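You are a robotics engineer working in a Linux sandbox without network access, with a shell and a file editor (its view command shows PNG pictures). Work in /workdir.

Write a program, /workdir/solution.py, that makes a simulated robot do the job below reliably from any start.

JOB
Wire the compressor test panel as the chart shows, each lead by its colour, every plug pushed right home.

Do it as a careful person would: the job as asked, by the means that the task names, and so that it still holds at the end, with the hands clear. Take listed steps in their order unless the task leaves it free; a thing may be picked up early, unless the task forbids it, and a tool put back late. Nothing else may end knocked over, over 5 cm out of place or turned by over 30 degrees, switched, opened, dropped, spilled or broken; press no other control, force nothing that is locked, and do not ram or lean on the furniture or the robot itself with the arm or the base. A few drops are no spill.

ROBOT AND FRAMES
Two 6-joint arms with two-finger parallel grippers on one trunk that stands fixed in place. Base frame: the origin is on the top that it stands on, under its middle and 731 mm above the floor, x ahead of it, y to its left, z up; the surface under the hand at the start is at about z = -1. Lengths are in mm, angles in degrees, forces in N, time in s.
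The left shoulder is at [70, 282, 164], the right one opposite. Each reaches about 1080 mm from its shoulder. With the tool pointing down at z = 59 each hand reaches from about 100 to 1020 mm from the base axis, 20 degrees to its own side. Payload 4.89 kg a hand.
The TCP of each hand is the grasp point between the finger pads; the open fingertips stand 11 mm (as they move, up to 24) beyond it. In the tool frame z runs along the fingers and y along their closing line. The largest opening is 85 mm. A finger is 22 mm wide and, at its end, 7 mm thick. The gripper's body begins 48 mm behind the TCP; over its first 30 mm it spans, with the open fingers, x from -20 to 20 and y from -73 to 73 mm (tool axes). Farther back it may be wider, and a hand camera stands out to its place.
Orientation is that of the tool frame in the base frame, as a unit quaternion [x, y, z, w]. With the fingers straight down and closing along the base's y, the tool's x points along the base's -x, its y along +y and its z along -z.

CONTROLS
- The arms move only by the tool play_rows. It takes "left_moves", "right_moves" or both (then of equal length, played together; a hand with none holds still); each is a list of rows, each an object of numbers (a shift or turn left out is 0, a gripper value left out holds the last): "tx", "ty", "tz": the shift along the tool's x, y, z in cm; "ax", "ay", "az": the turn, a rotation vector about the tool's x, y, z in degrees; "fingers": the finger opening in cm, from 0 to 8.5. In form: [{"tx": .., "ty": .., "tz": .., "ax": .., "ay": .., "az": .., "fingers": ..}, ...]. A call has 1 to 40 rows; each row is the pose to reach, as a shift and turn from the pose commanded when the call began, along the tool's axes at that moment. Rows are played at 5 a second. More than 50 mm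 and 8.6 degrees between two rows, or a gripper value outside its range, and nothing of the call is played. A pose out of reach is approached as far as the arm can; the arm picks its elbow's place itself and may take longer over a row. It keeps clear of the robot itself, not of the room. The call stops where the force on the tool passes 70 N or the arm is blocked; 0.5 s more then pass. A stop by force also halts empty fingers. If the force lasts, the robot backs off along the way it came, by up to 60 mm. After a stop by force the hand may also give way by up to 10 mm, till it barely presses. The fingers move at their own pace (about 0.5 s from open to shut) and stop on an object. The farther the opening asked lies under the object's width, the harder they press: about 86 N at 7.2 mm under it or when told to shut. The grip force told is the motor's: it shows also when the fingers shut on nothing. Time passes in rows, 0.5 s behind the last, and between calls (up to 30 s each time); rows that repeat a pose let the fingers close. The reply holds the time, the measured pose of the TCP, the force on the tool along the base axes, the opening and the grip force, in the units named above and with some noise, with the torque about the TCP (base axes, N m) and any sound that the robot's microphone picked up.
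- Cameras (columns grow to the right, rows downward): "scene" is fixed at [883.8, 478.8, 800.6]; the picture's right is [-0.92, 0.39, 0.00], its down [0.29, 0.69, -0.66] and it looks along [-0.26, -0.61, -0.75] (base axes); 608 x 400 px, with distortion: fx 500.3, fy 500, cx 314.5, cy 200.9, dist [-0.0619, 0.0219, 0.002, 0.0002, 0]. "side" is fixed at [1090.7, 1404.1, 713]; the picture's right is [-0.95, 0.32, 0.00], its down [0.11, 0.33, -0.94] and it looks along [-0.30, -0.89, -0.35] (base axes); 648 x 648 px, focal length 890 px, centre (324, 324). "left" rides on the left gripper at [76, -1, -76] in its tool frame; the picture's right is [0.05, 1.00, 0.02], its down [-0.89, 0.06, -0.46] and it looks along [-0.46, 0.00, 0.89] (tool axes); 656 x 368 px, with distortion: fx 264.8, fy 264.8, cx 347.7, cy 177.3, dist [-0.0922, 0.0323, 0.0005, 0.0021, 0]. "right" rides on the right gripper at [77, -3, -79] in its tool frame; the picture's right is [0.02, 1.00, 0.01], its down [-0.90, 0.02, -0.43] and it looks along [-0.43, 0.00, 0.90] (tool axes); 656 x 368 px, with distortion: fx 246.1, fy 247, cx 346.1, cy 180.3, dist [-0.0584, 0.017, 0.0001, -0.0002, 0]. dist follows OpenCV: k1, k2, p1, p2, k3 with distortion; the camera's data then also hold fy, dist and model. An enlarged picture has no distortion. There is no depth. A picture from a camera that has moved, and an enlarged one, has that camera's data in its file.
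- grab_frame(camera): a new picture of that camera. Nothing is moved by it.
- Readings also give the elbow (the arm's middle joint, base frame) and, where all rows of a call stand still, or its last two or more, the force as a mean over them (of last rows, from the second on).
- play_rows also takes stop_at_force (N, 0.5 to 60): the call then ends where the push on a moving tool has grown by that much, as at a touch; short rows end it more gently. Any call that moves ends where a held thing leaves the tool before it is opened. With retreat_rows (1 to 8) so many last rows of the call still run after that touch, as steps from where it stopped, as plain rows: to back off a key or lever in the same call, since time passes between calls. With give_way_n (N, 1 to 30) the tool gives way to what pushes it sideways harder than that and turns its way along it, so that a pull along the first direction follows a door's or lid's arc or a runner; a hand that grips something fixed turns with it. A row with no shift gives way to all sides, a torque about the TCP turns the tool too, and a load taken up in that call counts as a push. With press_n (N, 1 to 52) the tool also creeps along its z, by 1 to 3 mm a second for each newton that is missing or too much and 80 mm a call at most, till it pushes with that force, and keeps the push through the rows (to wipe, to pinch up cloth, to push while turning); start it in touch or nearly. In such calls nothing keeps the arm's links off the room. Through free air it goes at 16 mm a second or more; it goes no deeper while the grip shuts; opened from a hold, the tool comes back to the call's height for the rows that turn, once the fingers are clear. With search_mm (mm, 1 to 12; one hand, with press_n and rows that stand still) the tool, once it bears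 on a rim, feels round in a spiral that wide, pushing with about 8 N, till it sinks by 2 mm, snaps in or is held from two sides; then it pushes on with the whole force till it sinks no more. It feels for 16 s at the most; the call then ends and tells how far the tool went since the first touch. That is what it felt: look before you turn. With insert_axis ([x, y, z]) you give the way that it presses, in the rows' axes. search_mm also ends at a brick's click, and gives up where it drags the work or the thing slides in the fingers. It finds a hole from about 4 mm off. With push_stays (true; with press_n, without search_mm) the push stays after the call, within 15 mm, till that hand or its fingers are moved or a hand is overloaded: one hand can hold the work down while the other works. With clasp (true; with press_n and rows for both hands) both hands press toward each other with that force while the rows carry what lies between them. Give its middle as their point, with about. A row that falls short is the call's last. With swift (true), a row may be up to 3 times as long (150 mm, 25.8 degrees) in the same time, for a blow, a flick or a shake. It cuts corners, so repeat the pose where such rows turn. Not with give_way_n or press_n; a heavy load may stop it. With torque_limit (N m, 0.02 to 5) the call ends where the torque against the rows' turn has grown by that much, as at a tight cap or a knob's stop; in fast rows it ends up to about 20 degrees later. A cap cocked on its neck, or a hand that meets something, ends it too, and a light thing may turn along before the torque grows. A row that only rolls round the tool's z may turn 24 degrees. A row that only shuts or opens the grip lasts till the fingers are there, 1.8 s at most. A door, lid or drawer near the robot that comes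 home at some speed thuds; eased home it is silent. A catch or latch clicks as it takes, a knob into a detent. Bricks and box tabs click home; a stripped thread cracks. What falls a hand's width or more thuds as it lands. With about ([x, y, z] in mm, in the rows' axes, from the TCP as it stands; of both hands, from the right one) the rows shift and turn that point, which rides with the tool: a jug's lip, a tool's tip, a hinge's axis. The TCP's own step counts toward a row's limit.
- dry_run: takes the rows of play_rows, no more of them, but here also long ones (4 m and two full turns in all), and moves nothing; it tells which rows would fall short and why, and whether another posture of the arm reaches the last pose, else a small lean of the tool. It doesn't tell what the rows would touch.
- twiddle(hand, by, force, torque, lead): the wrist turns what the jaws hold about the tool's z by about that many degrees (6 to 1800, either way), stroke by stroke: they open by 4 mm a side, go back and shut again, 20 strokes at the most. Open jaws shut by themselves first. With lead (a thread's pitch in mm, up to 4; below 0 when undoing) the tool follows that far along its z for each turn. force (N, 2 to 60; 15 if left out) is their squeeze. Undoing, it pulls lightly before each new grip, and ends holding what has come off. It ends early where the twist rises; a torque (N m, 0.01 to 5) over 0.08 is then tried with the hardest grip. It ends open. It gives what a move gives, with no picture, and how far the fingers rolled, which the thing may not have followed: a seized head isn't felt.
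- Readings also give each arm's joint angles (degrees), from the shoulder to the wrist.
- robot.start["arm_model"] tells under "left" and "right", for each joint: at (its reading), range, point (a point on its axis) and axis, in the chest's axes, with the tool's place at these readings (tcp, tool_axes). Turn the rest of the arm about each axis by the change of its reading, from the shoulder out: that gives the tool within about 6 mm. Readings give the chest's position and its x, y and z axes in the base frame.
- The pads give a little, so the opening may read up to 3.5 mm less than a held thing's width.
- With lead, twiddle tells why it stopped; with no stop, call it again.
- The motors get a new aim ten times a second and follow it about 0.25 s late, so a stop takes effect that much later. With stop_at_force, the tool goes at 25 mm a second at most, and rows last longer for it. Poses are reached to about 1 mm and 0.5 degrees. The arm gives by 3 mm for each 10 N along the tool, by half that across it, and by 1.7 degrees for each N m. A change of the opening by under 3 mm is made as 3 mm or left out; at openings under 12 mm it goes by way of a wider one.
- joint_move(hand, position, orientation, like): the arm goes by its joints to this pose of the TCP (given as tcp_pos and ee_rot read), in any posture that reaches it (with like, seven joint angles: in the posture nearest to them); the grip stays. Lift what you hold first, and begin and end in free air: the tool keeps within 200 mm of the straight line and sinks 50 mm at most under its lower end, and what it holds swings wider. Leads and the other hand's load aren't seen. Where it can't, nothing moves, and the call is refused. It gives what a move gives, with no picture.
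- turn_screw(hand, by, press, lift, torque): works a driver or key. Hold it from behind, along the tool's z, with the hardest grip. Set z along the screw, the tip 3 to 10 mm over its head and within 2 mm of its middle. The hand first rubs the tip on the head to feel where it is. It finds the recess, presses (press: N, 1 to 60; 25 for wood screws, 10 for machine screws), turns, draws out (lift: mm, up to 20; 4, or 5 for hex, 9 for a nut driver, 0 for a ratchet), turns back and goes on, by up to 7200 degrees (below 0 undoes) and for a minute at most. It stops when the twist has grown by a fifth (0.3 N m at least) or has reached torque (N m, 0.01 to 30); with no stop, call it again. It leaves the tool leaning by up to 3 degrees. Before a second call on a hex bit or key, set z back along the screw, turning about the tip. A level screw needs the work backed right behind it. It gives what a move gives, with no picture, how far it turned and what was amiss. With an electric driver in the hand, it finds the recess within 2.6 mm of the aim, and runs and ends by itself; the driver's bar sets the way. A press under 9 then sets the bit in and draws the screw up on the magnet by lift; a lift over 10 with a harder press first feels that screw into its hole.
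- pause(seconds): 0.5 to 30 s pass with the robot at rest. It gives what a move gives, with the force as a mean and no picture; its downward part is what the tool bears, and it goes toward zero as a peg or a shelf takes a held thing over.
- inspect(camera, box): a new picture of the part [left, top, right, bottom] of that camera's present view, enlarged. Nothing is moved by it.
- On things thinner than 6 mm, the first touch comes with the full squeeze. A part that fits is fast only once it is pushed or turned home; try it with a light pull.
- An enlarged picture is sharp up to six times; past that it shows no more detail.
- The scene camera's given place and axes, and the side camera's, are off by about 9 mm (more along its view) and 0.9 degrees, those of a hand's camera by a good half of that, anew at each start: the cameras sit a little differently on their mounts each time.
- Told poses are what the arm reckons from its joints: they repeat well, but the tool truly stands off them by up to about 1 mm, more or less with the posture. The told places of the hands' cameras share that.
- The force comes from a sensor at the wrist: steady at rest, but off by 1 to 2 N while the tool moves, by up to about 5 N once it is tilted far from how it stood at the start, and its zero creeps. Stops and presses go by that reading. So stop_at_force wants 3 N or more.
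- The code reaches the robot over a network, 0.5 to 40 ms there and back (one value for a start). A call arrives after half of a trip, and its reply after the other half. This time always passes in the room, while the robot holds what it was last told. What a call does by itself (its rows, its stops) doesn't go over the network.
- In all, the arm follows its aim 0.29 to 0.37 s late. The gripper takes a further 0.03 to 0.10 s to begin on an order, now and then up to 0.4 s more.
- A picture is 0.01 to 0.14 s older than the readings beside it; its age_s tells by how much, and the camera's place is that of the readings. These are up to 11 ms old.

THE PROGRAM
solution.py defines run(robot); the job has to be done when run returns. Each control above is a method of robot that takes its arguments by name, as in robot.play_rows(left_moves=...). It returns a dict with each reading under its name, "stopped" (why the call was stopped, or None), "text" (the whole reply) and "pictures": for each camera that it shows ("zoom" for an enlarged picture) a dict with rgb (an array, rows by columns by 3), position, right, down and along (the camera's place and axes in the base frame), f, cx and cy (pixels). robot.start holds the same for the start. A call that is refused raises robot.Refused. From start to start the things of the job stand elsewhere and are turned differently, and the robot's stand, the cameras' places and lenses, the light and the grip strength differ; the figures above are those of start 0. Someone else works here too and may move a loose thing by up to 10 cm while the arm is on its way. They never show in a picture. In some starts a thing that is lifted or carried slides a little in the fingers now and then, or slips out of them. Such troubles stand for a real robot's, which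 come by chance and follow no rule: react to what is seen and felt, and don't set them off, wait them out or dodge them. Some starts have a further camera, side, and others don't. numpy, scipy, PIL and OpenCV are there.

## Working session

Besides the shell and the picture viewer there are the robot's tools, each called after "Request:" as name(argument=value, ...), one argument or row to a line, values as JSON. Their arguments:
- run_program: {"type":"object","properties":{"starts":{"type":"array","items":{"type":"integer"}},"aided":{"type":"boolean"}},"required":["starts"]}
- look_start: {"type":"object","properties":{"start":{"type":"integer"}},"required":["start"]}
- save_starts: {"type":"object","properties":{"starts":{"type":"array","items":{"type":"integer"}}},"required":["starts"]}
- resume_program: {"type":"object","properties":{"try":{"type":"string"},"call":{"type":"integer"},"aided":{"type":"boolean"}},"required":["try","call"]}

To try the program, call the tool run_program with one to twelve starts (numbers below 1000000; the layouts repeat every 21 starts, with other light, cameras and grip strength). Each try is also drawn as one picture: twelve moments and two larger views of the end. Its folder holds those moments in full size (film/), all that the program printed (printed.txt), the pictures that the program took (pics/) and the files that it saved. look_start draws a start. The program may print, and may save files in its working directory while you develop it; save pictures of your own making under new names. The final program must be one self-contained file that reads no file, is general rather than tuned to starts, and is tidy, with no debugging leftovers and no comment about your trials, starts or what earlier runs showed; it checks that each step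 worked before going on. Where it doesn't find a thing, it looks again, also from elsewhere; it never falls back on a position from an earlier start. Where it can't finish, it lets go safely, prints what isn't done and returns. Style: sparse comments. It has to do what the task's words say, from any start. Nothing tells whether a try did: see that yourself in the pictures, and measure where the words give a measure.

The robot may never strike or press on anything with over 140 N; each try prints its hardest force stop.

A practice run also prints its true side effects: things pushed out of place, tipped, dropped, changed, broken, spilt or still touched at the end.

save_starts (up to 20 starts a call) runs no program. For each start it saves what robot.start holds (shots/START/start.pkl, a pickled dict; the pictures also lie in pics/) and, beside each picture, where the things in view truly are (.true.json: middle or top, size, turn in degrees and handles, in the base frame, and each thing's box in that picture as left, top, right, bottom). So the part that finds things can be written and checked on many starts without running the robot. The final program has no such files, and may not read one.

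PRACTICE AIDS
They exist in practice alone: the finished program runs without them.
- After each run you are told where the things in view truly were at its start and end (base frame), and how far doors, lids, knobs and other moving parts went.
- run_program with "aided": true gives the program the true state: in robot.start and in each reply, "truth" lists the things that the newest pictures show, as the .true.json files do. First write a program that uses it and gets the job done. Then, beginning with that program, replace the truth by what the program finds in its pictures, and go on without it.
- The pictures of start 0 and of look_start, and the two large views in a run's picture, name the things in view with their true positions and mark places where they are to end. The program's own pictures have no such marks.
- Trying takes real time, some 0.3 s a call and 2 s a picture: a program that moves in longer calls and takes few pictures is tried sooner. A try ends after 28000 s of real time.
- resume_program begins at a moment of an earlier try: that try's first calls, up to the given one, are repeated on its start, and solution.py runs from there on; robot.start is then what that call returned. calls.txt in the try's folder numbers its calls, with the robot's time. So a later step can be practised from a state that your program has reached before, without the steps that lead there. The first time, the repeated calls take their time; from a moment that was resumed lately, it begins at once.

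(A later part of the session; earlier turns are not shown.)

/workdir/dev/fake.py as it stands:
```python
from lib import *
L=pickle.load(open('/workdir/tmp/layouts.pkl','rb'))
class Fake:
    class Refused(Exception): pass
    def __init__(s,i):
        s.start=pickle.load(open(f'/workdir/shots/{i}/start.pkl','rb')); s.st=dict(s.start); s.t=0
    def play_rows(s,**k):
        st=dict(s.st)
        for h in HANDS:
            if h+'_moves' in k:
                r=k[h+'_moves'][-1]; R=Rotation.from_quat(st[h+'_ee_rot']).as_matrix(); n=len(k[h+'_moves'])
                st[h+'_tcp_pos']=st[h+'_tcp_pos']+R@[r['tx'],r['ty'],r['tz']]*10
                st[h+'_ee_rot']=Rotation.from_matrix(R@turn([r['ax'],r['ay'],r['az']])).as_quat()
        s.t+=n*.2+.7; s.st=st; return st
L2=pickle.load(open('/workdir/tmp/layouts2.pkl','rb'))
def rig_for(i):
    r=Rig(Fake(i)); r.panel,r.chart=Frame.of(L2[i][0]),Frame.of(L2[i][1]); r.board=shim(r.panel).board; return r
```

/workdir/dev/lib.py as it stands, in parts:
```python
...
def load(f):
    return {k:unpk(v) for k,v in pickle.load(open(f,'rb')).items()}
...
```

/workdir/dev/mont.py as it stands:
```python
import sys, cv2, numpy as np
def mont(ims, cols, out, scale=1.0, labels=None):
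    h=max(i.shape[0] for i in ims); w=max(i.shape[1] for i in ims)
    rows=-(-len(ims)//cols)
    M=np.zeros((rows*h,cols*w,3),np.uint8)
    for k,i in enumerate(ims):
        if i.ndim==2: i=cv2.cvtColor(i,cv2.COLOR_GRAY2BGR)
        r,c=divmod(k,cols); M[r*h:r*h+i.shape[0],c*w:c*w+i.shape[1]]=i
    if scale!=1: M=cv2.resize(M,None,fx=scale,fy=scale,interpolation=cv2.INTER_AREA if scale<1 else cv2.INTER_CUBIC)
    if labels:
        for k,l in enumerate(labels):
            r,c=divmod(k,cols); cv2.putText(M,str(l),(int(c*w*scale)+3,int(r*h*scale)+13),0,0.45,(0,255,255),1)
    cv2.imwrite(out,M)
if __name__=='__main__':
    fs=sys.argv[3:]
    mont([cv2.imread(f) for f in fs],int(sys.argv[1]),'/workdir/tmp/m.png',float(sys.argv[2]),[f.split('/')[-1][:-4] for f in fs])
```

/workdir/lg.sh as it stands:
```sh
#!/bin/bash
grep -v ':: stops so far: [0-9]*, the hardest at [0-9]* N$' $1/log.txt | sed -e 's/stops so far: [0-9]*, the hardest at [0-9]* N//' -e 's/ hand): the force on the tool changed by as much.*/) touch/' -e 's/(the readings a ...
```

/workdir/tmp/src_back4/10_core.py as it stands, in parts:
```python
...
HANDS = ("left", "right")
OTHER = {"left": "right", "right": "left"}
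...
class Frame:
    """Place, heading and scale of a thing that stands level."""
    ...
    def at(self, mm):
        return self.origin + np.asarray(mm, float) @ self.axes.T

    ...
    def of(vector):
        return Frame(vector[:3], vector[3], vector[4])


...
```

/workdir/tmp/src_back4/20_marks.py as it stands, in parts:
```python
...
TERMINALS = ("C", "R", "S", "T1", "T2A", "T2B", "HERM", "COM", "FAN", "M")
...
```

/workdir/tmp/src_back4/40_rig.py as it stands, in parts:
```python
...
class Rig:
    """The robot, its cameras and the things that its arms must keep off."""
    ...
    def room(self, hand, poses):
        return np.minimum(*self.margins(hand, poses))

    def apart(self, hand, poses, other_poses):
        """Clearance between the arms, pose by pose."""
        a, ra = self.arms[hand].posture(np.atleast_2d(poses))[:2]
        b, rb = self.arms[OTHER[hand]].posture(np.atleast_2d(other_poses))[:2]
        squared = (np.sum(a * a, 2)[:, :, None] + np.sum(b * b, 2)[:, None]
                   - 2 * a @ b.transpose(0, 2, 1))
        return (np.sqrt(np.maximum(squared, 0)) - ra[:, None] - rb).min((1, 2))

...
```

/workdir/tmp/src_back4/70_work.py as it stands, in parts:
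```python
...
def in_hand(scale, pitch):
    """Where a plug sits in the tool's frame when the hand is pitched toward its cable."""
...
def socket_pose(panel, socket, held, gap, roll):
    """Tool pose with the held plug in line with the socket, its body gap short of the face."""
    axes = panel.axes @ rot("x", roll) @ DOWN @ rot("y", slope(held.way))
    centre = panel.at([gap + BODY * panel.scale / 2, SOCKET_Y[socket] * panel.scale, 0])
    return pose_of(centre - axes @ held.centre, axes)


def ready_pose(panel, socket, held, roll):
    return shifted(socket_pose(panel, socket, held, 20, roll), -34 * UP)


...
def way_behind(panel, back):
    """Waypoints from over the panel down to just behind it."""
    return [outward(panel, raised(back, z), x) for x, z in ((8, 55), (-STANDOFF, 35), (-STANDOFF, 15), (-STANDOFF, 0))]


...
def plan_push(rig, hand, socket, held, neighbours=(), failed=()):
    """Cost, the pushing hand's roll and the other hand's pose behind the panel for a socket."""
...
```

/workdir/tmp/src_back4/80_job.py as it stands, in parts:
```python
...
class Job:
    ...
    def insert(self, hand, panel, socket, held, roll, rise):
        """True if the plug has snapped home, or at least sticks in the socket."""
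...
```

```bash
cd /workdir && sed -n 1,280p src/80_job.py
```

```text
# ------------------------------------------------------------------ the job

Grasp = namedtuple("Grasp", "cost move plug thing pose opening")
LOOKOUTS = (OVERHEAD, ((150, 200, 300), (110, 170, -35), -30), ((170, 90, 200), (60, 60, -35), -150))
LANDING = (14, 6, 3.5, 2, 0.7, -0.6, -2, -4, -6)
GIVE, HARDEST_PUSH = 0.3, 56.0
ROCKING = (0, -2.5, 0, 2.5, 0, -1, 0)
HOME_GAP = 2.0
MOST_MOVES, MOST_SETBACKS, MOST_REPUSHES = 60, 12, 6


class Job:
    def __init__(self, rig, wiring):
        self.rig, self.wiring, self.scale = rig, wiring, rig.panel.scale
        self.planner, self.pushes = Planner(rig, wiring), {}
        self.gaps, self.home = {}, set()
        self.loose, self.views, self.lanes = [], [], [0]
        self.mirages, self.bad_grasps, self.bad_backs = [], [], []
        self.misses, self.repushes = Counter(), Counter()

    def open_sockets(self, colour):
        return [k for k in self.planner.sockets[colour] if k not in self.gaps]

    def across(self, points):
        return self.rig.panel.local(points)[..., 1]

    def work(self):
        setbacks = 0
        for _ in range(MOST_MOVES):
            try:
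                self.survey()
                half_in = [k for k in self.gaps.keys() - self.home if self.repushes[k] < MOST_REPUSHES]
                if half_in:
                    self.push_again(half_in[0])
                elif self.loose:
                    self.fetch(self.next_moves())
                else:
                    return
                setbacks = 0
            except Failed as problem:
                log('FAILED', problem)  #D
                setbacks += 1
                if setbacks > MOST_SETBACKS:
                    raise
                print("Trying again:", problem)
                let_go(self.rig)

    # looking

    def survey(self):
        """Look from above, and from elsewhere while plugs are missing."""
        rig, self.views = self.rig, []
        extent = {hand: max(SIDE[hand] * y for y in self.lanes) for hand in HANDS}
        for post in LOOKOUTS:
            usual = post is OVERHEAD
            take_posts(rig, post, {hand: np.clip(extent[hand] - 290, 0, 150) * usual for hand in HANDS})
            if any(holds(rig, hand) for hand in HANDS):
                raise Failed("a lead is still in the fingers")
            strips = [(hand, ys) for hand in HANDS for ys in ((-70, 270), (-270, 70), (190, 520))
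                      if ys[0] < 0 or not usual or extent[hand] > 230]
            regions = [rig.panel.at([(x, SIDE[hand] * y, -35) for x in (-45, 190 if usual else 280) for y in ys])
                       for hand, ys in strips]
            pictures = [rig.shoot(hand, region) for (hand, _), region in zip(strips, regions)]
            if usual:
                self.follow_panel(pictures)
            self.views += [View(p, region.mean(0), self.scale) for p, region in zip(pictures, regions)]
            dump('survey', views=pictures, home=set(self.home), mids=[r.mean(0) for r in regions])  #D
            all_seated = self.check_sockets(post is LOOKOUTS[-1])
            if self.count_plugs() and all_seated:
                break
        self.lanes = [0] + [self.across(plug.centre) for plug in self.loose]

    def follow_panel(self, pictures):
        rig, doubt = self.rig, [15, 15, 0.05, 4, 0.0003]
        panel, agreeing = fit_frame(pictures, PANEL_LABELS, rig.panel, doubt, (12, 4))
        if agreeing < 10:
            wide = [rig.shoot(hand) for hand in HANDS]
            guess = locate_panel(wide, rig.panel, [self.scale]) or rig.panel
            panel, agreeing = fit_frame(pictures + wide, PANEL_LABELS, guess, doubt, (12, 4))
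        if agreeing < 20 or norm(panel.vector() - rig.panel.vector()) > 0.7: log('panel', agreeing, panel.vector() - rig.panel.vector())  #D
        if agreeing < 5:
            raise Failed("the panel was lost from sight")
        rig.panel = panel
        if norm((panel.vector() - self.planner.panel.vector()) * [1, 1, 1, 3, 0]) > 8:
            self.planner, self.pushes = Planner(rig, self.wiring), {}

    def check_sockets(self, last_look):
        """Note how far each plug stands out of its socket; False while one that was put in doesn't show."""
        all_seen = True
        for socket, colour in enumerate(self.wiring):
            plug, gap = seated_plug(self.views, self.rig.panel, socket)
            if socket in self.home and (plug.score < 0.45 or gap > 0.5 or plug.colour != colour) or socket not in self.home and plug.score > 0.25: log('  seat', TERMINALS[socket], plug.colour, plug.score, gap)  #D
            if plug.score > 0.25 if socket in self.gaps else plug.score > 0.5 and plug.colour == colour:
                self.gaps[socket] = gap
                if gap < HOME_GAP or socket not in self.home:
                    continue
            elif socket not in self.gaps:
                continue
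            elif last_look:
                del self.gaps[socket]
            if last_look:
                self.home.discard(socket)
            all_seen = False
        return all_seen

    def count_plugs(self):
        """Keep the best seen loose plugs of each colour; True if each open lead shows one clearly."""
        found = find_plugs(self.views, self.rig, self.seats())
        for plug in found:
            plug.score -= 0.15 * sum(p.colour == plug.colour and overlap(p, plug) for p in self.mirages)
        found = sorted((plug for plug in found if plug.score > 0.3), key=lambda plug: -plug.score)
        self.loose, clear = [], True
        for colour in filter(self.open_sockets, COLOURS):
            ends = [plug for plug in found if plug.colour == colour][:len(self.open_sockets(colour))]
            self.loose += ends[:1] + [plug for plug in ends[1:]
                                      if plug.score > min(0.35 + norm(plug.centre - ends[0].centre) / 700, 0.62)]
            clear &= bool(ends) and ends[0].score > 0.55
        log('loose', *['%s%s%.2f(%d,%d,%d,%d)' % ('' if p in self.loose else '~', p.colour[:3], p.score, *self.rig.panel.local(p.centre), wrap(np.degrees(np.arctan2(-p.way[1], -p.way[0])) - self.rig.panel.yaw)) for p in found if p in self.loose or p.score > 0.5])  #D
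        return clear

    def seats(self):
        return [seat(self.rig.panel, socket) for socket in self.gaps]

    def clutter(self, plug, close_views=None):
        others = [other for other in self.loose if other is not plug] + self.seats()
        heights = np.arange(2, 42, 3) if close_views else [2]
        return Clutter(close_views or self.views, heights, others, self.scale)

    # choosing

    def loops(self):
        return [colour for colour in set(self.wiring) if not self.open_sockets(colour)]

    def next_moves(self):
        """The moves worth making with the lead whose turn it is."""
        leads = {}
        for plug in self.loose:
            leads[plug.colour] = np.append(leads.get(plug.colour, []), self.across(plug.centre))
        fresh = {colour: ys for colour, ys in leads.items() if len(self.open_sockets(colour)) == 2}
        begun = min(leads.keys() - fresh.keys(), key=self.misses.__getitem__, default=None)
        if begun and (self.misses[begun] < 5 or not fresh):
            return self.planner.finishings(begun, *self.open_sockets(begun), self.loops(), leads)
        return self.planner.openings(set(self.wiring) - fresh.keys(), fresh, self.misses)

    def push_cost(self, move, pitch):
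        key = (move.hand, move.socket, pitch)
        if key not in self.pushes:
            self.pushes[key] = plan_push(self.rig, move.hand, move.socket, in_hand(self.scale, pitch))[0]
        return max(self.pushes[key] - self.planner.push[move.hand][move.socket], 0)

    def choose_grasp(self, moves, plugs):
        """The best move with its grasp; plugs are (plug, pieces of its cable, clutter)."""
        options = []
        for move, (plug, cable, clutter) in itertools.product(moves, plugs):
            ways = [(0, plug, pitch) for pitch in PITCHES]
            if move.socket is None:
                ways += [(0, plug, pitch) for pitch in ROUGH_PITCHES]
                ways += [(120, piece, pitch) for piece in cable for pitch in (0, -20)]
            options += [(move.cost + extra + 0.06 * pitch ** 2 - 2 * min(pitch, 0) + 500 * max(0.75 - plug.score, 0),
                         move, plug, thing, pitch, clutter) for extra, thing, pitch in ways]
        best, known = Grasp(NEVER, *[None] * 5), {}
        for cost, move, plug, thing, pitch, clutter in sorted(options, key=lambda option: option[0]):
            if cost + 15 > best.cost:
                break
            if (key := (move.hand, thing, pitch)) not in known:
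                known[key] = plan_grasp(self.rig, move.hand, thing, GIRTH if thing is plug else CORD + 3, pitch,
                                        clutter, self.bad_grasps, best.cost - cost)
            if known[key] and (cost := cost + known[key][0]) < best.cost:
                cost += 0 if move.socket is None or pitch == 0 else self.push_cost(move, pitch)
                if cost < best.cost:
                    best = Grasp(cost, move, plug, thing, *known[key][1:])
                    note = (pitch, 'plug' if thing is plug else 'cable', known[key][0])  #D
        if best.move is None:
            raise Failed(f"the {moves[0].colour} lead is out of reach")
        log('  grasp', int(best.cost), *best.move[1:], self.rig.panel.local(best.thing.centre).astype(int), *note, best.pose[3:].astype(int), best.opening)  #D
        return best

    def free_spot(self, hand, held, x, move):
        """Tool pose that lays what is held down in the open, about x from the panel in the move's lane."""
        rig, y, poses, costs = self.rig, move.place, [], []
        blocked = self.planner.blocked(None, self.loops(), {} if move.landing is None else {held.colour: [move.landing]})
        clutter = Clutter(self.views, [2], [p for p in self.loose if p.colour != held.colour], self.scale)
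        for dx, dy, yaw, tilt in itertools.product((0, 25, -20, 55), range(-90, 91, 15), (0, -25, 25),
                                                   {0, abs(round(slope(held.way)))}):
            pose = grasp_pose(laid(rig, x + dx, y + dy, yaw), in_hand(self.scale, 0) if tilt else held)
            poses.append(raised(pose, tilt / 6))
            costs.append(3 * abs(dy) + abs(dx) + abs(yaw) + 6 * tilt + clutter.cost(pose, 20) / 2
                         + np.interp(y + dy, LANES, blocked, NEVER, NEVER))
        index, _ = rig.choose(hand, poses, np.array(costs), least=3)
        if index is None:
            raise Failed("no place to lay a plug down")
        return poses[index]

    # handling

    def fetch(self, moves):
        rig, colour = self.rig, moves[0].colour
        self.misses[colour] += 1
        ends = [plug for plug in self.loose if plug.colour == colour]
        first = self.choose_grasp(moves, [(plug, [Plug(colour, plug.at(-50), plug.way)], self.clutter(plug))
                                          for plug in ends])
        hand = first.move.hand
        views = self.look_closer(hand, first.plug, first.pose)
        plug = close_plug(views, rig, first.plug)
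        if plug is None:
            self.mirages.append(first.plug)
            raise Failed(f"a {colour} plug is not where it was seen")
        cable = trace_cable(views, plug, self.scale)[1:]
        for piece in cable:
            piece.centre = lowered(rig, piece.centre)
        grasp = self.choose_grasp([move for move in moves if move.hand == hand],
                                  [(plug, cable, self.clutter(first.plug, views))])
        move = grasp.move
        self.bad_grasps.append(grasp.pose)
        held = self.grip(hand, grasp)
        self.lanes += [move.place, move.landing or 0]
        if move.landing is not None:
            mate = next((end for end in ends if end is not first.plug), plug)
            shorter = norm(grasp.thing.centre - plug.centre) + 0.7 * slope(held.way)
            self.hoist(hand, mate, move.landing, shorter, self.entangled(ends) or grasp.thing is not plug)
        if move.socket is not None and self.wire(hand, held, move.socket):
            self.misses, self.bad_grasps = Counter(), []
        else:
            self.lay_down(hand, self.free_spot(hand, held, 80 + norm(grasp.thing.centre - plug.centre), move))
            self.misses[colour] -= 0.7

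    def entangled(self, plugs):
        ys = self.across(np.concatenate([plug.at(np.array([0, -60])) for plug in plugs]))
        return any(nearness(ys, self.planner.span(colour), 15).any() for colour in self.loops())

    def approach(self, hand, way, then=(), fingers=None, standby=None, **options):
        """Take one hand along a way while the other gives it room, also for the poses that follow."""
        rig, other = self.rig, OTHER[hand]
        wait = waiting_pose(rig, other, rig.aim[other] if standby is None else standby,
                            [*way[::-1 - len(way) // 6], *then])
        return rig.travel({hand: way, other: [wait]}, None if fingers is None else {hand: fingers}, **options)

    def look_closer(self, hand, plug, grasp):
        rig = self.rig
        aside, above = hover_poses(rig, hand, plug, grasp)
        region = plug.at(-15) + 58 * np.array([OUT, -OUT, ACROSS, -ACROSS]) @ rot("z", grasp[3]).T
        standby = np.array([260, -SIDE[hand] * 330, rig.panel.origin[2] + 225, 0, 0, 0])
        self.approach(hand, [aside], [above, grasp], 0, standby, rest=2)
        pictures = [rig.shoot(hand, region)]
        rig.travel({hand: [above]})
        pictures.append(rig.shoot(hand, region))
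        dump('hover', views=pictures, plug=plug)  #D
        return [View(picture, plug.centre, self.scale) for picture in pictures]

    def grip(self, hand, grasp):
        """Shut the fingers on the plug or its cable; returns that in the tool's frame."""
        rig, (*_, plug, thing, pose, opening) = self.rig, grasp
        self.approach(hand, [raised(pose, 70), raised(pose, 45)], [pose], opening, carrying=hand)
        rig.settle(hand)
        stopped = rig.move(hand, *[raised(pose, height) for height in (12, 9, 6, 3, 0)], stride=5, stop_at_force=8)
        short = rig.measured(hand)[2] - pose[2]
        if stopped or short > 1.5: log('  landed', rig.measured(hand) - rig.unwound(hand, pose), rig.force(hand), rig.opening(hand))  #D
        landed = stopped or rig.force(hand)[2] > 3
        if short < (4 if landed else 12):
            rig.move(hand, raised(pose, short + 0.3 if landed else 0), fingers=0, rest=1)
            width = rig.opening(hand) / self.scale
            log('  shut', width, rig.force(hand))  #D
            if abs(width - GIRTH) < 1.1 if thing is plug else 0.2 * CORD < width < 1.6 * CORD:
                here = rig.measured(hand)
                centre, way = np.array([thing.centre - here[:3], thing.way]) @ tool_axes(here) * [1, 0, 1]
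                return Plug(plug.colour, centre, unit(way))
            dump('missed', views=[rig.shoot(c, plug.centre + 45 * np.r_[np.eye(3), -np.eye(3)]) for c in (hand, 'scene')])  #D
            rig.move(hand, raised(rig.measured(hand), 0.5), fingers=opening + 3, rest=1)
        else: dump('blocked', views=[rig.shoot(c, plug.centre + 45 * np.r_[np.eye(3), -np.eye(3)]) for c in (hand, 'scene')])  #D
        rig.move(hand, raised(pose, 60), stride=5, stop_at_force=8)
        raise Failed(f"the fingers did not get hold of the {plug.colour} lead")

    def check_hold(self, hand):
        if not holds(self.rig, hand):
            raise Failed("a lead slipped out of the fingers")

    def lift_toward(self, hand, goal):
        """Waypoints that take a held plug up and clear of the panel."""
```

```bash
cd /workdir && sed -n 281,540p src/80_job.py
```

```text
        rig, here = self.rig, self.rig.aim[hand]
        up = raised(here, max(rig.panel.origin[2] + 50 - here[2], 0))
        out = up + np.r_[rig.panel.axes @ OUT * max(60 - rig.panel.local(up[:3])[0], 0), 0, 0, 0]
        options = out + np.outer((0, 0.15, 0.3, 0.6), rig.unwound(hand, goal) - out)
        return [here + (up - here) * 0.4, options[np.argmax(rig.room(hand, options) > 3)]]

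    def hoist(self, hand, mate, lane, shorter, warily):
        """Lift the held lead clear of the others and land its free plug in the lane."""
        rig = self.rig
        x, y, _ = rig.panel.local(mate.centre)
        for nearer in np.linspace(y, lane, 6):
            points = [(np.clip(x - 20, 40, 110), nearer, z) for z in (290, TRANSIT)] + list(TOUCHDOWN + lane * ACROSS)
            poses, costs = carrying_poses(rig, hand, points - shorter * UP)
            if np.isfinite(costs).all():
                break
        else:
            raise Failed(f"the {mate.colour} lead cannot be lifted clear")
        poses = rig.unwound(hand, poses)
        lift = self.lift_toward(hand, poses[0])
        log('  hoist', int(y), int(nearer), int(shorter), warily, poses[:, 4:].round().astype(int).tolist())  #D
        way = np.r_[lift, stepped(lift[-1], poses[:1], 35), stepped(poses[0], poses[1:2], 14)]
        if self.approach(hand, way, carrying=hand, rest=0, steady=True, **{"stop_at_force": 6} if warily else {}):
            self.check_hold(hand)
            rig.move(hand, *lift[::-1])
            raise Failed(f"the {mate.colour} lead is caught")
        self.check_hold(hand)
        for way in (stepped(poses[1], poses[2:3], 35), stepped(poses[2], poses[3:], 20)):
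            self.approach(hand, way, poses[2:], carrying=hand, rest=0, steady=True)
            self.check_hold(hand)

    def lay_down(self, hand, pose):
        rig = self.rig
        self.approach(hand, self.lift_toward(hand, raised(pose, 60)) + [raised(pose, 60), raised(pose, 14)],
                      [pose], carrying=hand, rest=0)
        self.check_hold(hand)
        rig.move(hand, pose, stride=3.5, stop_at_force=5)
        log('  laid', rig.panel.local(pose[:3]), rig.measured(hand)[2] - pose[2], rig.opening(hand))  #D
        self.lanes.append(self.across(pose[:3]))
        let_go(rig)

    def push_plan(self, hand, socket, held):
        return plan_push(self.rig, hand, socket, held, self.gaps.keys() & {socket - 1, socket + 1}, self.bad_backs)

    def back_panel(self, hand, way, back, fingers=None):
        """Take the hand along its way, while the other one comes down behind the panel and touches it."""
        rig, other = self.rig, OTHER[hand]
        over, *down = way_behind(rig.panel, back)
        wait = waiting_pose(rig, other, raised(over, 55), way)
        rig.cramped = False
        stopped = rig.travel({hand: way, other: [wait] * (len(way) - 1) + [over]}, {other: 0, **(fingers or {})},
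                             rest=0, carrying=hand)
        if not (stopped or rig.cramped):
            landing = stepped(down[0], down[1:] + [outward(rig.panel, back, -2), back], 7)
            stopped = rig.travel({other: [down[0], *landing]}, carrying=hand) or rig.cramped
            log('  back', (rig.measured(other) - back)[:3] @ rig.panel.axes, rig.force(other) @ rig.panel.axes, back[3:].astype(int))  #D
            if not stopped and norm((rig.measured(other) - back)[:3]) < 5 and rig.force(other)[2] < 9:
                return True
            rig.move(other, down[0], over, stride=15)
        self.bad_backs.append(back)
        return False

    def wire(self, hand, held, socket):
        """Carry the plug to its socket and push it in; False if it is still in the fingers."""
        rig, other, rises = self.rig, OTHER[hand], itertools.cycle((0, -1.5, 1.5))
        for attempt in range(4):
            _, roll, back = self.push_plan(hand, socket, held)
            if back is None or rig.opening(hand) < 0.8 * GIRTH * self.scale:
                break
            ready = ready_pose(rig.panel, socket, held, roll)
            backed = self.back_panel(hand, ([] if attempt else self.lift_toward(hand, ready)) + [ready], back)
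            self.check_hold(hand)
            if not backed:
                continue
            seen, panel = self.look_at_held(hand, held), self.panel_near(hand, socket)
            held = seen if seen.score > 0.52 else held
            pose = socket_pose(rig.panel, socket, held, 0, roll)
            has_room = min(finger_room(rig.panel, socket, held, roll) - 0.3, rig.room(hand, pose)[0],
                           rig.apart(hand, pose, back)[0]) > 0
            if not (firmly(held, self.scale) and has_room): log('  cannot', finger_room(rig.panel, socket, held, roll), held.centre, rig.room(hand, pose)[0], rig.apart(hand, pose, back)[0])  #D
            if panel and held is seen and has_room and firmly(held, self.scale):
                if self.insert(hand, panel, socket, held, roll, next(rises)):
                    self.gaps[socket] = 0
                    self.release(hand, back)
                    return True
            if rig.cramped:
                self.bad_backs.append(back)
            rig.travel({hand: [ready], other: way_behind(rig.panel, back)[::-1]}, rest=0)
            if not firmly(held, self.scale):
                break
        self.planner.push[hand][socket] += 100
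        return False

    def look_at_held(self, hand, held):
        here = self.rig.measured(hand)
        centre = here[:3] + tool_axes(here) @ held.centre
        picture = self.rig.shoot(hand, centre + np.array([(34, 15, 0), (-34, -15, 0)]) @ tool_axes(here).T)
        seen = held_plug(View(picture, centre, self.scale), here, held)
        dump('held', views=[picture], held=held, hand=hand)  #D
        log('  held', seen.score, seen.centre - held.centre, slope(seen.way) - slope(held.way), here[3:].astype(int))  #D
        return seen

    def panel_near(self, hand, socket):
        """The panel as the hand's camera sees it from close by, or None."""
        rig = self.rig
        picture = rig.shoot(hand, panel_corners(rig.panel, SOCKET_Y[socket] - 60, SOCKET_Y[socket] + 60))
        panel, agreeing = fit_frame([picture], PANEL_LABELS, rig.panel, [8, 8, 0.05, 1.5, 0.0003], (9,))
        if agreeing < 3 or norm(panel.vector() - rig.panel.vector()) > 1.2: log('  local', agreeing, panel.vector() - rig.panel.vector())  #D
        return panel if agreeing >= 2 else None

    def insert(self, hand, panel, socket, held, roll, rise):
        """True if the plug has snapped home, or at least sticks in the socket."""
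        rig, other = self.rig, OTHER[hand]
        back, idle = rig.aim[other], rig.force(hand)
        far, near, home = (raised(socket_pose(panel, socket, held, gap, roll), rise)
                           for gap in (17, PIN * self.scale + 4, 0))
        rig.move(hand, far, near, stride=20)
        self.check_hold(hand)
        if norm(rig.force(hand) - idle) < 5:
            rig.settle(hand)
        self.push(hand, socket, held, home, 2.5, idle)
        if socket in self.home:
            return True
        rig.slide({hand: [outward(panel, rig.measured(hand), 4)], other: [back]}, 4)
        log('  pull', (rig.force(hand) - idle) @ panel.axes)  #D
        if (rig.force(hand) - idle) @ panel.axes @ OUT < -6:
            return True
        rig.move(hand, near, far, stride=6)
        return False

    def push(self, hand, socket, held, home, first, idle):
        """Squeeze plug and panel between the hands till the plug snaps home.

        A plug that is askew or pressed sideways jams, so the hand rocks it and gives way to the sides.
        """
        rig, other, heard = self.rig, OTHER[hand], len(self.rig.sounds)
        axes, back, rest = rig.panel.axes, rig.aim[other], rig.measured(other)
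        pin = held.at((BODY / 2 + PIN) * self.scale)
        offset, brace, rocking = OUT * first, 1, [0]

        def shift(which, start, point):
            return (shifted(rig.measured(which), point) - shifted(start, point))[:3] @ axes @ OUT

        for _ in range(14):
            pose = home + np.r_[axes @ offset, 0, 0, 0]
            stopped = rig.slide({hand: [rocked(pose, pin, angle) for angle in rocking],
                                 other: [outward(rig.panel, back, brace)] * len(rocking)}, 2.5)
            gap = shift(hand, home, held.centre) - shift(other, rest, UP * (FINGERTIP - 5))
            force, backing = (rig.force(hand) - idle) @ axes, -rig.force(other) @ axes @ OUT
            load = max(norm(rig.force(either)) for either in HANDS)
            log('  push', _, offset, gap, (shifted(rig.measured(hand), held.centre) - shifted(home, held.centre))[:3] @ axes, force, rig.force(other) @ axes, rig.state[hand + '_gripper_force'])  #D
            if any("snap" in sound for sound in rig.sounds[heard:]):
                self.home.add(socket)
                return
            jammed = force[0] > np.interp(gap, (3.5, 4, 8), (70, 36, 18))
            if stopped or rig.cramped or jammed or load > HARDEST_PUSH or gap < -6:
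                return
            step = np.clip(0.12 * (HARDEST_PUSH + 4 - load), 0.8, 4)
            offset = offset - step * (OUT + 0.2 * UP) + np.clip(GIVE * force, -2, 2) * [0, 1, 1]
            brace += 0.8 * step + np.clip(0.2 * (force[0] - backing - 3), -1.5, 1.5)
            rocking = ROCKING if force[0] > 22 else [0]

    def release(self, hand, back):
        """Ease the squeeze, open the fingers and lift both hands."""
        rig, other = self.rig, OTHER[hand]
        over, *down = way_behind(rig.panel, back)
        for _ in range(3):
            here, there = rig.measured(hand), rig.measured(other)
            if not rig.play({hand: [(rig.aim[hand] + here) / 2] + [here] * 4,
                             other: [(rig.aim[other] + there) / 2, there, rig.unwound(other, down[-1])]},
                            {hand: np.array([0, 0, 0, 1, 1]) * (GIRTH * self.scale + 5)}):
                break
        if holds(rig, hand):
            rig.move(hand, rig.measured(hand), fingers=GIRTH * self.scale + 9, rest=3)
        if holds(rig, hand):
            raise Failed("the fingers did not let go of a plug")
        away = shifted(here, [-3, 0, -35])
        ends = np.array([shifted(here, [-x, 0, -z]) for z in (80, 55) for x in (8, 30, 55)] + [away])
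        room = np.minimum(rig.room(hand, ends), rig.apart(hand, ends, over))
        rig.travel({hand: [away, ends[np.argmax(np.minimum(room, 8))]], other: [down[0], over]}, rest=0)

    def push_again(self, socket):
        """Push home a plug that is only partly in; every other time by its shoulder, where it cannot slide."""
        rig, gap, by_shoulder = self.rig, self.gaps[socket], self.repushes[socket] % 2
        log('AGAIN', TERMINALS[socket], gap)  #D
        self.repushes[socket] += 1
        grips = [in_hand(self.scale, pitch) for pitch in (0, 16)]
        if by_shoulder:
            grips = [Plug(None, grips[0].at(BODY * self.scale - 6), grips[0].way)]
        plans = [(*self.push_plan(hand, socket, held), hand, held) for hand in HANDS for held in grips]
        _, roll, back, hand, held = min(plans, key=lambda plan: plan[0])
        if back is None:
            raise Failed(f"terminal {TERMINALS[socket]} is out of reach")
        pose = socket_pose(rig.panel, socket, held, gap, roll)
        way = [shifted(pose, -80 * UP), shifted(pose, -30 * UP)]
        if not self.back_panel(hand, way, back, {hand: GIRTH * self.scale + 6}):
            raise Failed("the panel could not be backed")
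        rig.settle(hand)
        idle = rig.force(hand)
        if not rig.move(hand, pose, stride=5, stop_at_force=8):
            rig.move(hand, pose, fingers=0, rest=1)
            log('  shut', rig.opening(hand) / self.scale, rig.force(hand))  #D
            if rig.opening(hand) > 0.5 * CORD * self.scale:
                self.push(hand, socket, held, socket_pose(rig.panel, socket, held, 0, roll), gap - 4, idle)
                if self.repushes[socket] > 1 and gap < 0.5 and norm(rig.force(hand)) > 0.8 * HARDEST_PUSH:
                    self.home.add(socket)
        self.release(hand, back)


def holds(rig, hand):
    return rig.opening(hand) > 0.7 and rig.state[hand + "_gripper_force"] > 10


def let_go(rig):
    """Set down what a hand holds, and lift the hands off the work."""
    for hand in HANDS:
        if holds(rig, hand):
            here = rig.measured(hand)
            if here[2] > rig.panel.origin[2] + 5:
                lowest = lowered(rig, here[:3])[2] + FINGERTIP - DEPTH
                rig.move(hand, raised(here, lowest - here[2]), stride=5, stop_at_force=6)
                here = rig.measured(hand)
            # A plug that its cable pulls aside wedges between fingers that are only just open.
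            widths = rig.opening(hand) + np.array([34, 24, 14, 6])
            free = [panel_distance(here[:3] + finger_outline(width) @ tool_axes(here).T, rig.panel).min() > 2
                    for width in widths]
            rig.play({hand: [raised(here, height) for height in (0, 0, 1, 3, 5, 8, 12, 18, 26)]},
                     {hand: np.minimum(padded(widths[::-1], 9), widths[np.argmax(free) if any(free) else -1])})
    rig.play({hand: stepped(pose, [raised(pose, max(rig.panel.origin[2] + 70 - pose[2], 25))])
              for hand, pose in rig.aim.items()})


def withdraw(rig):
    """Leave both hands high over the work, as far from the chart as they can be."""
    chosen = {}
    for hand in ("right", "left"):
        poses = np.array([(x, SIDE[hand] * y, rig.panel.origin[2] + z, 0, 0, 0) for x, y, z in
                          itertools.product(range(250, 551, 50), range(0, 401, 50), (220, 280, 340))])
        costs = 0.05 * norm(poses - rig.aim[hand]) - np.minimum(rig.room(hand, poses), 90)
        index, _ = rig.choose(hand, poses, costs, chosen.values(), -10, 40)
        chosen[hand] = rig.aim[hand] if index is None else poses[index]
    rig.travel({hand: [pose] for hand, pose in chosen.items()}, dict.fromkeys(HANDS, 60), rest=2)
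    log('withdrawn', [rig.room(hand, rig.aim[hand]) for hand in HANDS])  #D


def run(robot):
    rig, job = Rig(robot), None
    try:
        job = Job(rig, get_bearings(rig))
        job.work()
    except (Failed, robot.Refused) as problem:
        print("Stopped:", problem)
    try:
        if job:
            let_go(rig)
            withdraw(rig)
    except (Failed, robot.Refused) as problem:
        print("The hands could not be drawn back:", problem)
    undone = [name for socket, name in enumerate(TERMINALS) if not job or socket not in job.home]
    print("Not wired: " + ", ".join(undone) if undone else "All plugs are home.")
```

```bash
cd /workdir && cat dev/edit.py && cat dev/t_flow.py && cat dev/lib.py && ls runs | tail -15 && ls runs/037_start76 | head -20
```

```text
def sub(f,a,b):
    f='/workdir/src/'+f; s=open(f).read(); assert s.count(a)==1,(f,a,s.count(a)); open(f,'w').write(s.replace(a,b))
def between(f,a,b,new):
    f='/workdir/src/'+f; s=open(f).read(); i=s.index(a); j=s.index(b,i) if b else len(s); open(f,'w').write(s[:i]+new+s[j:])
# kinematic rehearsal of the whole job with made-up plugs (no pictures)
from fake import *
import lib
lib.log=lambda *a:print(*a) if a[0]=="  attempts" else 0
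W=['black','red','yellow','black','red','blue','yellow','blue','white','white']
class F2(Fake):
    def play_rows(s,**k):
        st=Fake.play_rows(s,**k); st['text']=''; st['stopped']=None
        for h in HANDS:
            for r in k.get(h+'_moves',[]):
                if 'fingers' in r: st[h+'_gripper_width']=max(r['fingers']*10,s.girth*(st[h+'_tcp_pos'][2]<60)); st[h+'_gripper_force']=80*(r['fingers']==0)
        return st
lib.occupied=lambda v,p:np.zeros(p.shape[:2]); lib.View=lambda *a:None
lib.close_plug=lambda v,P,p:p; lib.trace_cable=lambda v,p,s:[Plug(p.colour,p.at(-a),p.way) for a in (26,35,44,53,62)]
Rig.shoot=lambda *a:None
def look(s,h,held): held.score=1; return held
Job.look_at_held=look; Job.panel_near=lambda s,h,k:s.rig.panel
def push(s,h,k,*a): s.home.add(k); return True
Job.push=push

cg=Job.choose_grasp
def cg2(s,*a): s.g=cg(s,*a); return s.g
Job.choose_grasp=cg2
pl=Rig.play
def play(s,rows,*a,**k):
    n=max(len(v) for v in rows.values()); c=s.clearances(np.stack([padded(rows.get(h,[s.aim[h]]),n) for h in HANDS],1))
    if c.min()<0: s.out.append('!%s%s'%([f.name for f in traceback.extract_stack()][2:-1],c.astype(int)))
    return pl(s,rows,*a,**k)
import traceback
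Rig.play=play
seed=int(sys.argv[2]) if len(sys.argv)>2 else 0
for k in [int(a) for a in sys.argv[1].split(',')]:
    g=np.random.default_rng(k+100*seed); f=F2(k); r=Rig(f); r.panel,r.chart=Frame.of(L2[k][0]),Frame.of(L2[k][1]); P=r.panel; r.board=Frame(P.at([75,0,-34*P.scale]),P.yaw); f.girth=10*P.scale; t=time.time()
    job=Job(r,W); out=r.out=[]
    def mk(c,x,y,yaw): p=laid(r,x,y,yaw); p.colour,p.score=c,.9; return p
    job.loose=[mk(c,g.uniform(35,110),y*P.scale/1.18+d+g.uniform(-8,8),g.uniform(-40,40)) for c,y in dict(red=-185,blue=-105,white=0,black=93,yellow=177).items() for d in (-20,20)]
    for n in range(20):
        if not job.loose: break
        try:
            ys=[0]+[job.across(p.centre) for p in job.loose]
            take_posts(r,OVERHEAD,{h:np.clip(max(SIDE[h]*y for y in ys)-290,0,150) for h in HANDS})
            if n==0: del out[:]
            job.fetch(job.next_moves()); m=job.g.move
            job.loose=[p for p in job.loose if p.colour!=m.colour]
            done=m.socket in job.home
            if m.landing is not None: job.loose.append(mk(m.colour,g.uniform(80,110),m.landing+g.uniform(-25,25),g.uniform(-35,35)+(0.25*(job.planner.ys[m.socket]-m.landing) if done else 0)))
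            if not done: job.loose.append(mk(m.colour,80,m.place,0))
            out.append('%s/%s%s'%(m.colour[:3],m.hand[0],TERMINALS[m.socket] if done else '>%d'%m.place))
        except Failed as e:
            out.append('[%s %s]'%(e,[x.name for x in traceback.extract_tb(e.__traceback__)][1:-1])); let_go(r)
    print(k,'cpu %d sim %d'%(time.time()-t,f.t),*out,flush=True)
import glob,pickle,json,sys,time,os
sys.path.insert(0,'/workdir/dev')
from mont import mont
for _f in sorted(glob.glob('/workdir/src/[1-9]*.py')): exec(compile(open(_f).read(),_f,'exec'))
np.set_printoptions(suppress=True,linewidth=200,precision=2)
_RIG=[None]; VERBOSE=[False]
def log(*a):
    if VERBOSE[0]: print(*a)
def dump(*a,**k): pass
def unpk(d):
    if isinstance(d,list): return [unpk(x) for x in d]
    if not (isinstance(d,dict) and 'PIC' in d): return d
    p=Picture.__new__(Picture); p.__dict__.update(d); p.rgb=cv2.imdecode(d['rgb'],1).astype(np.float32); p.usable=cv2.imdecode(d['usable'],0); return p
def load(f):
    return {k:unpk(v) for k,v in pickle.load(open(f,'rb')).items()}
def load_png(f,cam='side'):
    d=json.load(open(f[:-4]+'.json')); d['rgb']=cv2.imread(f)[...,::-1]; return Picture(d,cam,np.zeros(6))
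def bgr(p): return np.clip(getattr(p,'rgb',p),0,255).astype(np.uint8)[...,::-1].copy()
def shim(P):
    r=Rig.__new__(Rig); r.panel=P; r.board=Frame(P.at([75,0,-34*P.scale]),P.yaw); return r
035_start58
035_start59
035_start69
035_start81
036_start0
036_start3
037_start42
037_start54
037_start61
037_start67
037_start70
037_start72
037_start73
037_start76
037_start78
calls.txt
d001_setup.pkl
d002_survey.pkl
d003_hover.pkl
d004_survey.pkl
d005_hover.pkl
d006_held.pkl
d007_survey.pkl
d008_hover.pkl
d009_held.pkl
d010_survey.pkl
d011_hover.pkl
d012_held.pkl
d013_survey.pkl
d014_hover.pkl
d015_held.pkl
d016_survey.pkl
d017_hover.pkl
d018_survey.pkl
d019_hover.pkl
```

```bash
cd /workdir && cat > tmp/cmp_chart.py <<'EOF'
import sys; sys.path.insert(0,'/workdir/dev')
from lib import *
for d in sorted(glob.glob('/workdir/runs/03[57]_start*')):
    D=pickle.load(open(sorted(glob.glob(d+'/d002*'))[0],'rb'))
    S=pickle.load(open(d+'/d001_setup.pkl','rb'))
    tr=None
    for p in S['cp']:
        t=p.get('truth')
        if t:
            items=t if isinstance(t,list) else t.get('things',t)
            if isinstance(items,dict): items=[dict(v,name=k) if isinstance(v,dict) else v for k,v in items.items()]
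            for it in items:
                if isinstance(it,dict) and 'chart' in str(it.get('name','')).lower(): tr=it
    C=Frame.of(D['chart'])
    print(d[-11:],D['chart'],tr)
EOF
python tmp/cmp_chart.py 2>&1 | cut -c1-420
```

```text
035_start49 [142.07 -47.28 257.82  15.4    1.  ] None
035_start54 [161.85 -82.35 259.85 -11.61   1.  ] {'name': 'wiring chart', 'centre': [215.0, -94.0, 126.0], 'size': [420.0, 193.0, 265.0], 'yaw': 78.0, 'tilt': 0, 'foot_top_z': [-7.0, 259.0]}
035_start58 [ 187.4  -140.26  257.      3.87    1.  ] None
035_start59 [177.21  -9.83 259.84   5.82   0.99] None
035_start69 [ 138.59 -260.46  258.74   40.63    1.  ] None
035_start81 [ 119.07 -256.51  259.45   42.29    1.  ] None
037_start42 [190.21 -27.66 264.39   0.43   1.  ] None
037_start54 [161.9  -82.34 259.76 -11.62   1.  ] {'name': 'wiring chart', 'centre': [215.0, -94.0, 126.0], 'size': [420.0, 193.0, 265.0], 'yaw': 78.0, 'tilt': 0, 'foot_top_z': [-7.0, 259.0]}
037_start61 [ 195.31 -130.51  255.48   -1.5     1.  ] None
037_start67 [158.92 -94.09 256.3   -5.77   1.  ] {'name': 'wiring chart', 'centre': [213.0, -99.0, 124.0], 'size': [420.0, 193.0, 265.0], 'yaw': 84.0, 'tilt': 0, 'foot_top_z': [-9.0, 257.0]}
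037_start70 [144.35 -47.23 256.98  15.43   1.  ] None
037_start72 [ 158.75 -128.81  262.99   -6.13    0.99] {'name': 'wiring chart', 'centre': [212.0, -134.0, 132.0], 'size': [420.0, 193.0, 265.0], 'yaw': 84.0, 'tilt': 0, 'foot_top_z': [-1.0, 265.0]}
037_start73 [ 179.07 -146.77  257.7     7.87    1.  ] None
037_start76 [ 142.82 -119.4   262.06   -7.47    1.  ] {'name': 'wiring chart', 'centre': [196.0, -126.0, 128.0], 'size': [420.0, 193.0, 265.0], 'yaw': 82.0, 'tilt': 0, 'foot_top_z': [-5.0, 261.0]}
037_start78 [160.05 -91.28 258.04 -13.27   1.  ] {'name': 'wiring chart', 'centre': [212.0, -103.0, 125.0], 'size': [420.0, 193.0, 265.0], 'yaw': 77.0, 'tilt': 0, 'foot_top_z': [-7.0, 258.0]}
```

```bash
cd /workdir && cp -r src tmp/src_back5 && cat > tmp/t_tight.py <<'EOF'
import sys; sys.path.insert(0,'/workdir/dev')
from fake import *
for k in [int(a) for a in sys.argv[1].split(',')]:
    f=Fake(k); r=Rig(f); r.panel,r.chart=Frame.of(L2[k][0]),Frame.of(L2[k][1]); P=r.panel; r.board=Frame(P.at([75,0,-34*P.scale]),P.yaw)
    held=in_hand(P.scale,0)
    for s in range(4):
        out=[]
        for h in HANDS:
            c,roll,back=plan_push(r,h,s,held)
            if back is None: out.append(h[0]+' none'); continue
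            push=[socket_pose(P,s,held,g,roll) for g in (-2,18)]+[ready_pose(P,s,held,roll)]
            wb=way_behind(P,back)
            out.append('%s cost %d roll %d own %d back %s apart %d %s'%(h[0],c,roll,r.room(h,push).min(),r.room(OTHER[h],wb).astype(int),r.apart(h,push,back).min(),back[3:].astype(int)))
        print(k,TERMINALS[s],' | '.join(out))
EOF
cd dev && python ../tmp/t_tight.py 12,13,15,4,9
```

```text
12 C l cost 378 roll 0 own 17 back [46 29 19 12] apart 13 [-36 -41 -11] | r none
12 R l cost 385 roll -40 own 84 back [23 23 17 11] apart 4 [ 23  -1 -15] | r none
12 S l cost 322 roll 10 own 32 back [51 33 23 16] apart 6 [-36 -31 -12] | r none
12 T1 l cost 264 roll -40 own 98 back [24 24 19 16] apart 34 [53  9 -9] | r none
13 C l cost 420 roll -40 own 87 back [15 15 14 10] apart 15 [53  0 -7] | r none
13 R l cost 265 roll -40 own 89 back [14 14 12  8] apart 26 [53  9 -9] | r none
13 S l cost 261 roll -40 own 92 back [23 23 20 16] apart 34 [53  9 -9] | r none
13 T1 l cost 196 roll -30 own 94 back [24 24 18 12] apart 31 [ 53  18 -10] | r none
15 C l cost 495 roll 0 own 7 back [42 29 17 10] apart 12 [-38 -32 -11] | r none
15 R l cost 387 roll 0 own 38 back [45 30 20 12] apart 11 [-38 -32 -11] | r none
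15 S l cost 348 roll 10 own 30 back [45 29 19 12] apart 9 [-38 -32 -11] | r none
15 T1 l cost 287 roll -40 own 96 back [19 19 15 11] apart 34 [51  8 -9] | r none
4 C l cost 183 roll 10 own 51 back [60 42 32 24] apart 16 [-25 -28 -18] | r cost 420 roll 0 own 10 back [63 42 32 19] apart 9 [ 34 -49  -4]
4 R l cost 156 roll -40 own 94 back [42 40 34 28] apart 35 [ 64  11 -15] | r cost 304 roll 10 own 7 back [52 32 22 15] apart 24 [-55 -39 -11]
4 S l cost 146 roll -30 own 95 back [36 34 27 22] apart 33 [ 64  21 -14] | r cost 250 roll 20 own 5 back [66 46 36 28] apart 28 [-55 -29 -10]
4 T1 l cost 123 roll -30 own 91 back [42 41 36 32] apart 31 [64 20 -6] | r cost 234 roll 20 own 14 back [54 34 24 17] apart 28 [-55 -29 -10]
9 C l cost 201 roll -30 own 92 back [34 32 27 23] apart 13 [ 34  11 -15] | r cost 429 roll 0 own 10 back [55 35 25 17] apart 9 [ 64 -39 -11]
9 R l cost 167 roll -30 own 96 back [40 39 33 27] apart 21 [ 34  11 -15] | r cost 325 roll 10 own 8 back [74 54 44 36] apart 14 [ 34 -39  -3]
9 S l cost 142 roll -30 own 96 back [36 35 28 23] apart 34 [ 64  21 -14] | r cost 294 roll 20 own 6 back [64 44 34 26] apart 13 [-25 -29 -10]
9 T1 l cost 123 roll -30 own 92 back [41 40 35 31] apart 31 [64 20 -6] | r cost 230 roll 10 own 22 back [33 21 17 15] apart 30 [ 34 -49 -11]
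```

```bash
cd /workdir && ./lg.sh runs/037_start76 260 | grep -n -E "::|way|back|grasp" | head -40; cat runs/037_start76/printed.txt | tail
```

```text
4:49.9 grasp 372 blue left None 410.0 460.0 [ 60 -73 -32] -6 plug 104.12 [16 1 -4] 27.19
6:62.3 grasp 325 blue left None 410.0 460.0 [ 59 -72 -31] 8 plug 67.37 [-3 0 8] 16.68
11:94.4 grasp 549 red left 4 -100.0 -100.0 [ 60 -167 -32] 0 plug 115.65 [7 0 0] 23.06
13:113.6 grasp 502 red left 4 -100.0 -100.0 [ 59 -166 -31] 0 plug 68.63 [-2 0 -1] 16.68
16:132.8 way 1 16 [ 58.76 500. 36.38 500. 29.35]
17:141.5 back [-0.43 0.49 0.26] [-0.97 -0.31 -0.4 ] [53 9 -9]
23:148.0 :: heard: snap
27:153.9 grasp 280 red left 1 None -100.0 [ 109 -104 -32] 0 plug 31.6 [8 0 0] 23.06
29:165.9 grasp 254 red left 1 None -100.0 [ 109 -104 -30] 0 plug 5.0 [17 0 0] 19.18
31:178.3 :: the right upper arm leant on something, up to 5 N
32:186.3 back [0.2 0.33 0.01] [-0.39 -0.15 -0.4 ] [-36 0 -7]
38:192.9 :: heard: snap
41:198.8 grasp 665 black left 0 70.0 70.0 [ 90 64 -32] 0 plug 10.87 [-20 0 0] 19.18
43:209.8 grasp 660 black left 0 70.0 70.0 [ 89 64 -31] 0 plug 5.85 [-21 0 0] 19.18
46:228.4 way 0 17 [ 9.22 500. 35.07 500. 2.68]
47:236.2 :: the right forearm leant on something, up to 35 N stopped in row 6 (right hand): the arm was blocked (forearm on something outside); the commanded pose is now the measured one
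48:236.2 back [-2.06 -0.23 29.77] [-0.26 -0.33 -0.9 ] [-66 -31 -12]
49:237.6 way 0 5 [ 9.22 500. 41.2 500. -1.11]
50:243.2 :: the right forearm leant on something, up to 5 N
51:243.2 back [-0.87 -0.06 0.14] [-2.69 -0.21 -0.1 ] [-96 -41 -11]
53:244.9 way 2 34 [ 17.39 500. 20.01 500. 9.66]
54:257.7 back [ 0.3 0.01 -0.2 ] [-0.33 -0.64 -0.3 ] [113 0 -7]
60:264.0 :: heard: snap
63:271.5 grasp 213 black left 3 None 70.0 [108 62 -31] 0 plug 9.78 [-49 0 0] 19.18
65:281.8 grasp 187 black left 3 None 70.0 [108 62 -30] 0 plug 5.81 [-50 0 0] 19.18
67:295.7 back [-0.12 0.3 0.14] [-0.86 -0.4 -0.4 ] [ 53 18 -10]
72:302.2 :: heard: snap
76:308.1 grasp 302 white left None 300.0 350.0 [ 62 23 -31] -6 plug 23.24 [-7 0 -4] 19.18
78:320.1 grasp 297 white left None 300.0 350.0 [ 62 23 -31] 0 plug 32.84 [-7 0 1] 17.78
83:361.9 grasp 455 yellow left 2 60.0 60.0 [ 51 150 -32] 8 plug 22.73 [-8 1 8] 19.18
85:375.3 grasp 438 yellow left 2 60.0 60.0 [ 51 150 -31] 0 plug 10.09 [-8 0 0] 19.18
88:402.1 back [-0. -0.17 -0.01] [-1.06 -0.43 0.1 ] [-36 8 -9]
92:409.2 back [ 0.02 0.02 -0.21] [-1.8 -0.11 -0.7 ] [-36 8 -9]
97:417.0 :: heard: snap
100:422.9 grasp 153 yellow left 6 None 60.0 [107 62 -32] 0 plug 7.5 [-57 0 0] 19.18
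102:435.8 grasp 152 yellow left 6 None 60.0 [106 63 -31] 0 plug 6.99 [-56 -2 -1] 19.18
104:450.3 back [ 0.87 0.21 -0.21] [-0.83 -0.7 0.1 ] [53 19 -2]
109:456.9 :: heard: snap
113:462.6 grasp 359 blue left 5 140.0 140.0 [108 414 -43] 8 plug 25.04 [-3 0 7] 23.06
115:476.6 grasp 344 blue left 5 140.0 140.0 [108 414 -44] 0 plug 13.22 [-12 0 0] 19.18
All plugs are home.
```

```bash
cd /workdir && grep -n -E " 17[0-9]\.| 18[0-7]\." runs/037_start76/calls.txt | cut -c1-300; ls runs/037_start76 | grep -v pkl; ls -t tmp/*.py | head; 
```

```text
83:83 170.7 s play_rows
84:84 172.0 s play_rows
85:85 178.3 s play_rows
86:86 183.6 s play_rows
87:87 186.3 s play_rows
88:88 186.4 s inspect
89:89 186.5 s inspect
90:90 187.8 s play_rows
calls.txt
film
film.png
log.txt
pics
printed.txt
solution.py
tmp/t_tight.py
tmp/cmp_chart.py
tmp/resume_data.py
tmp/solution_survey.py
```

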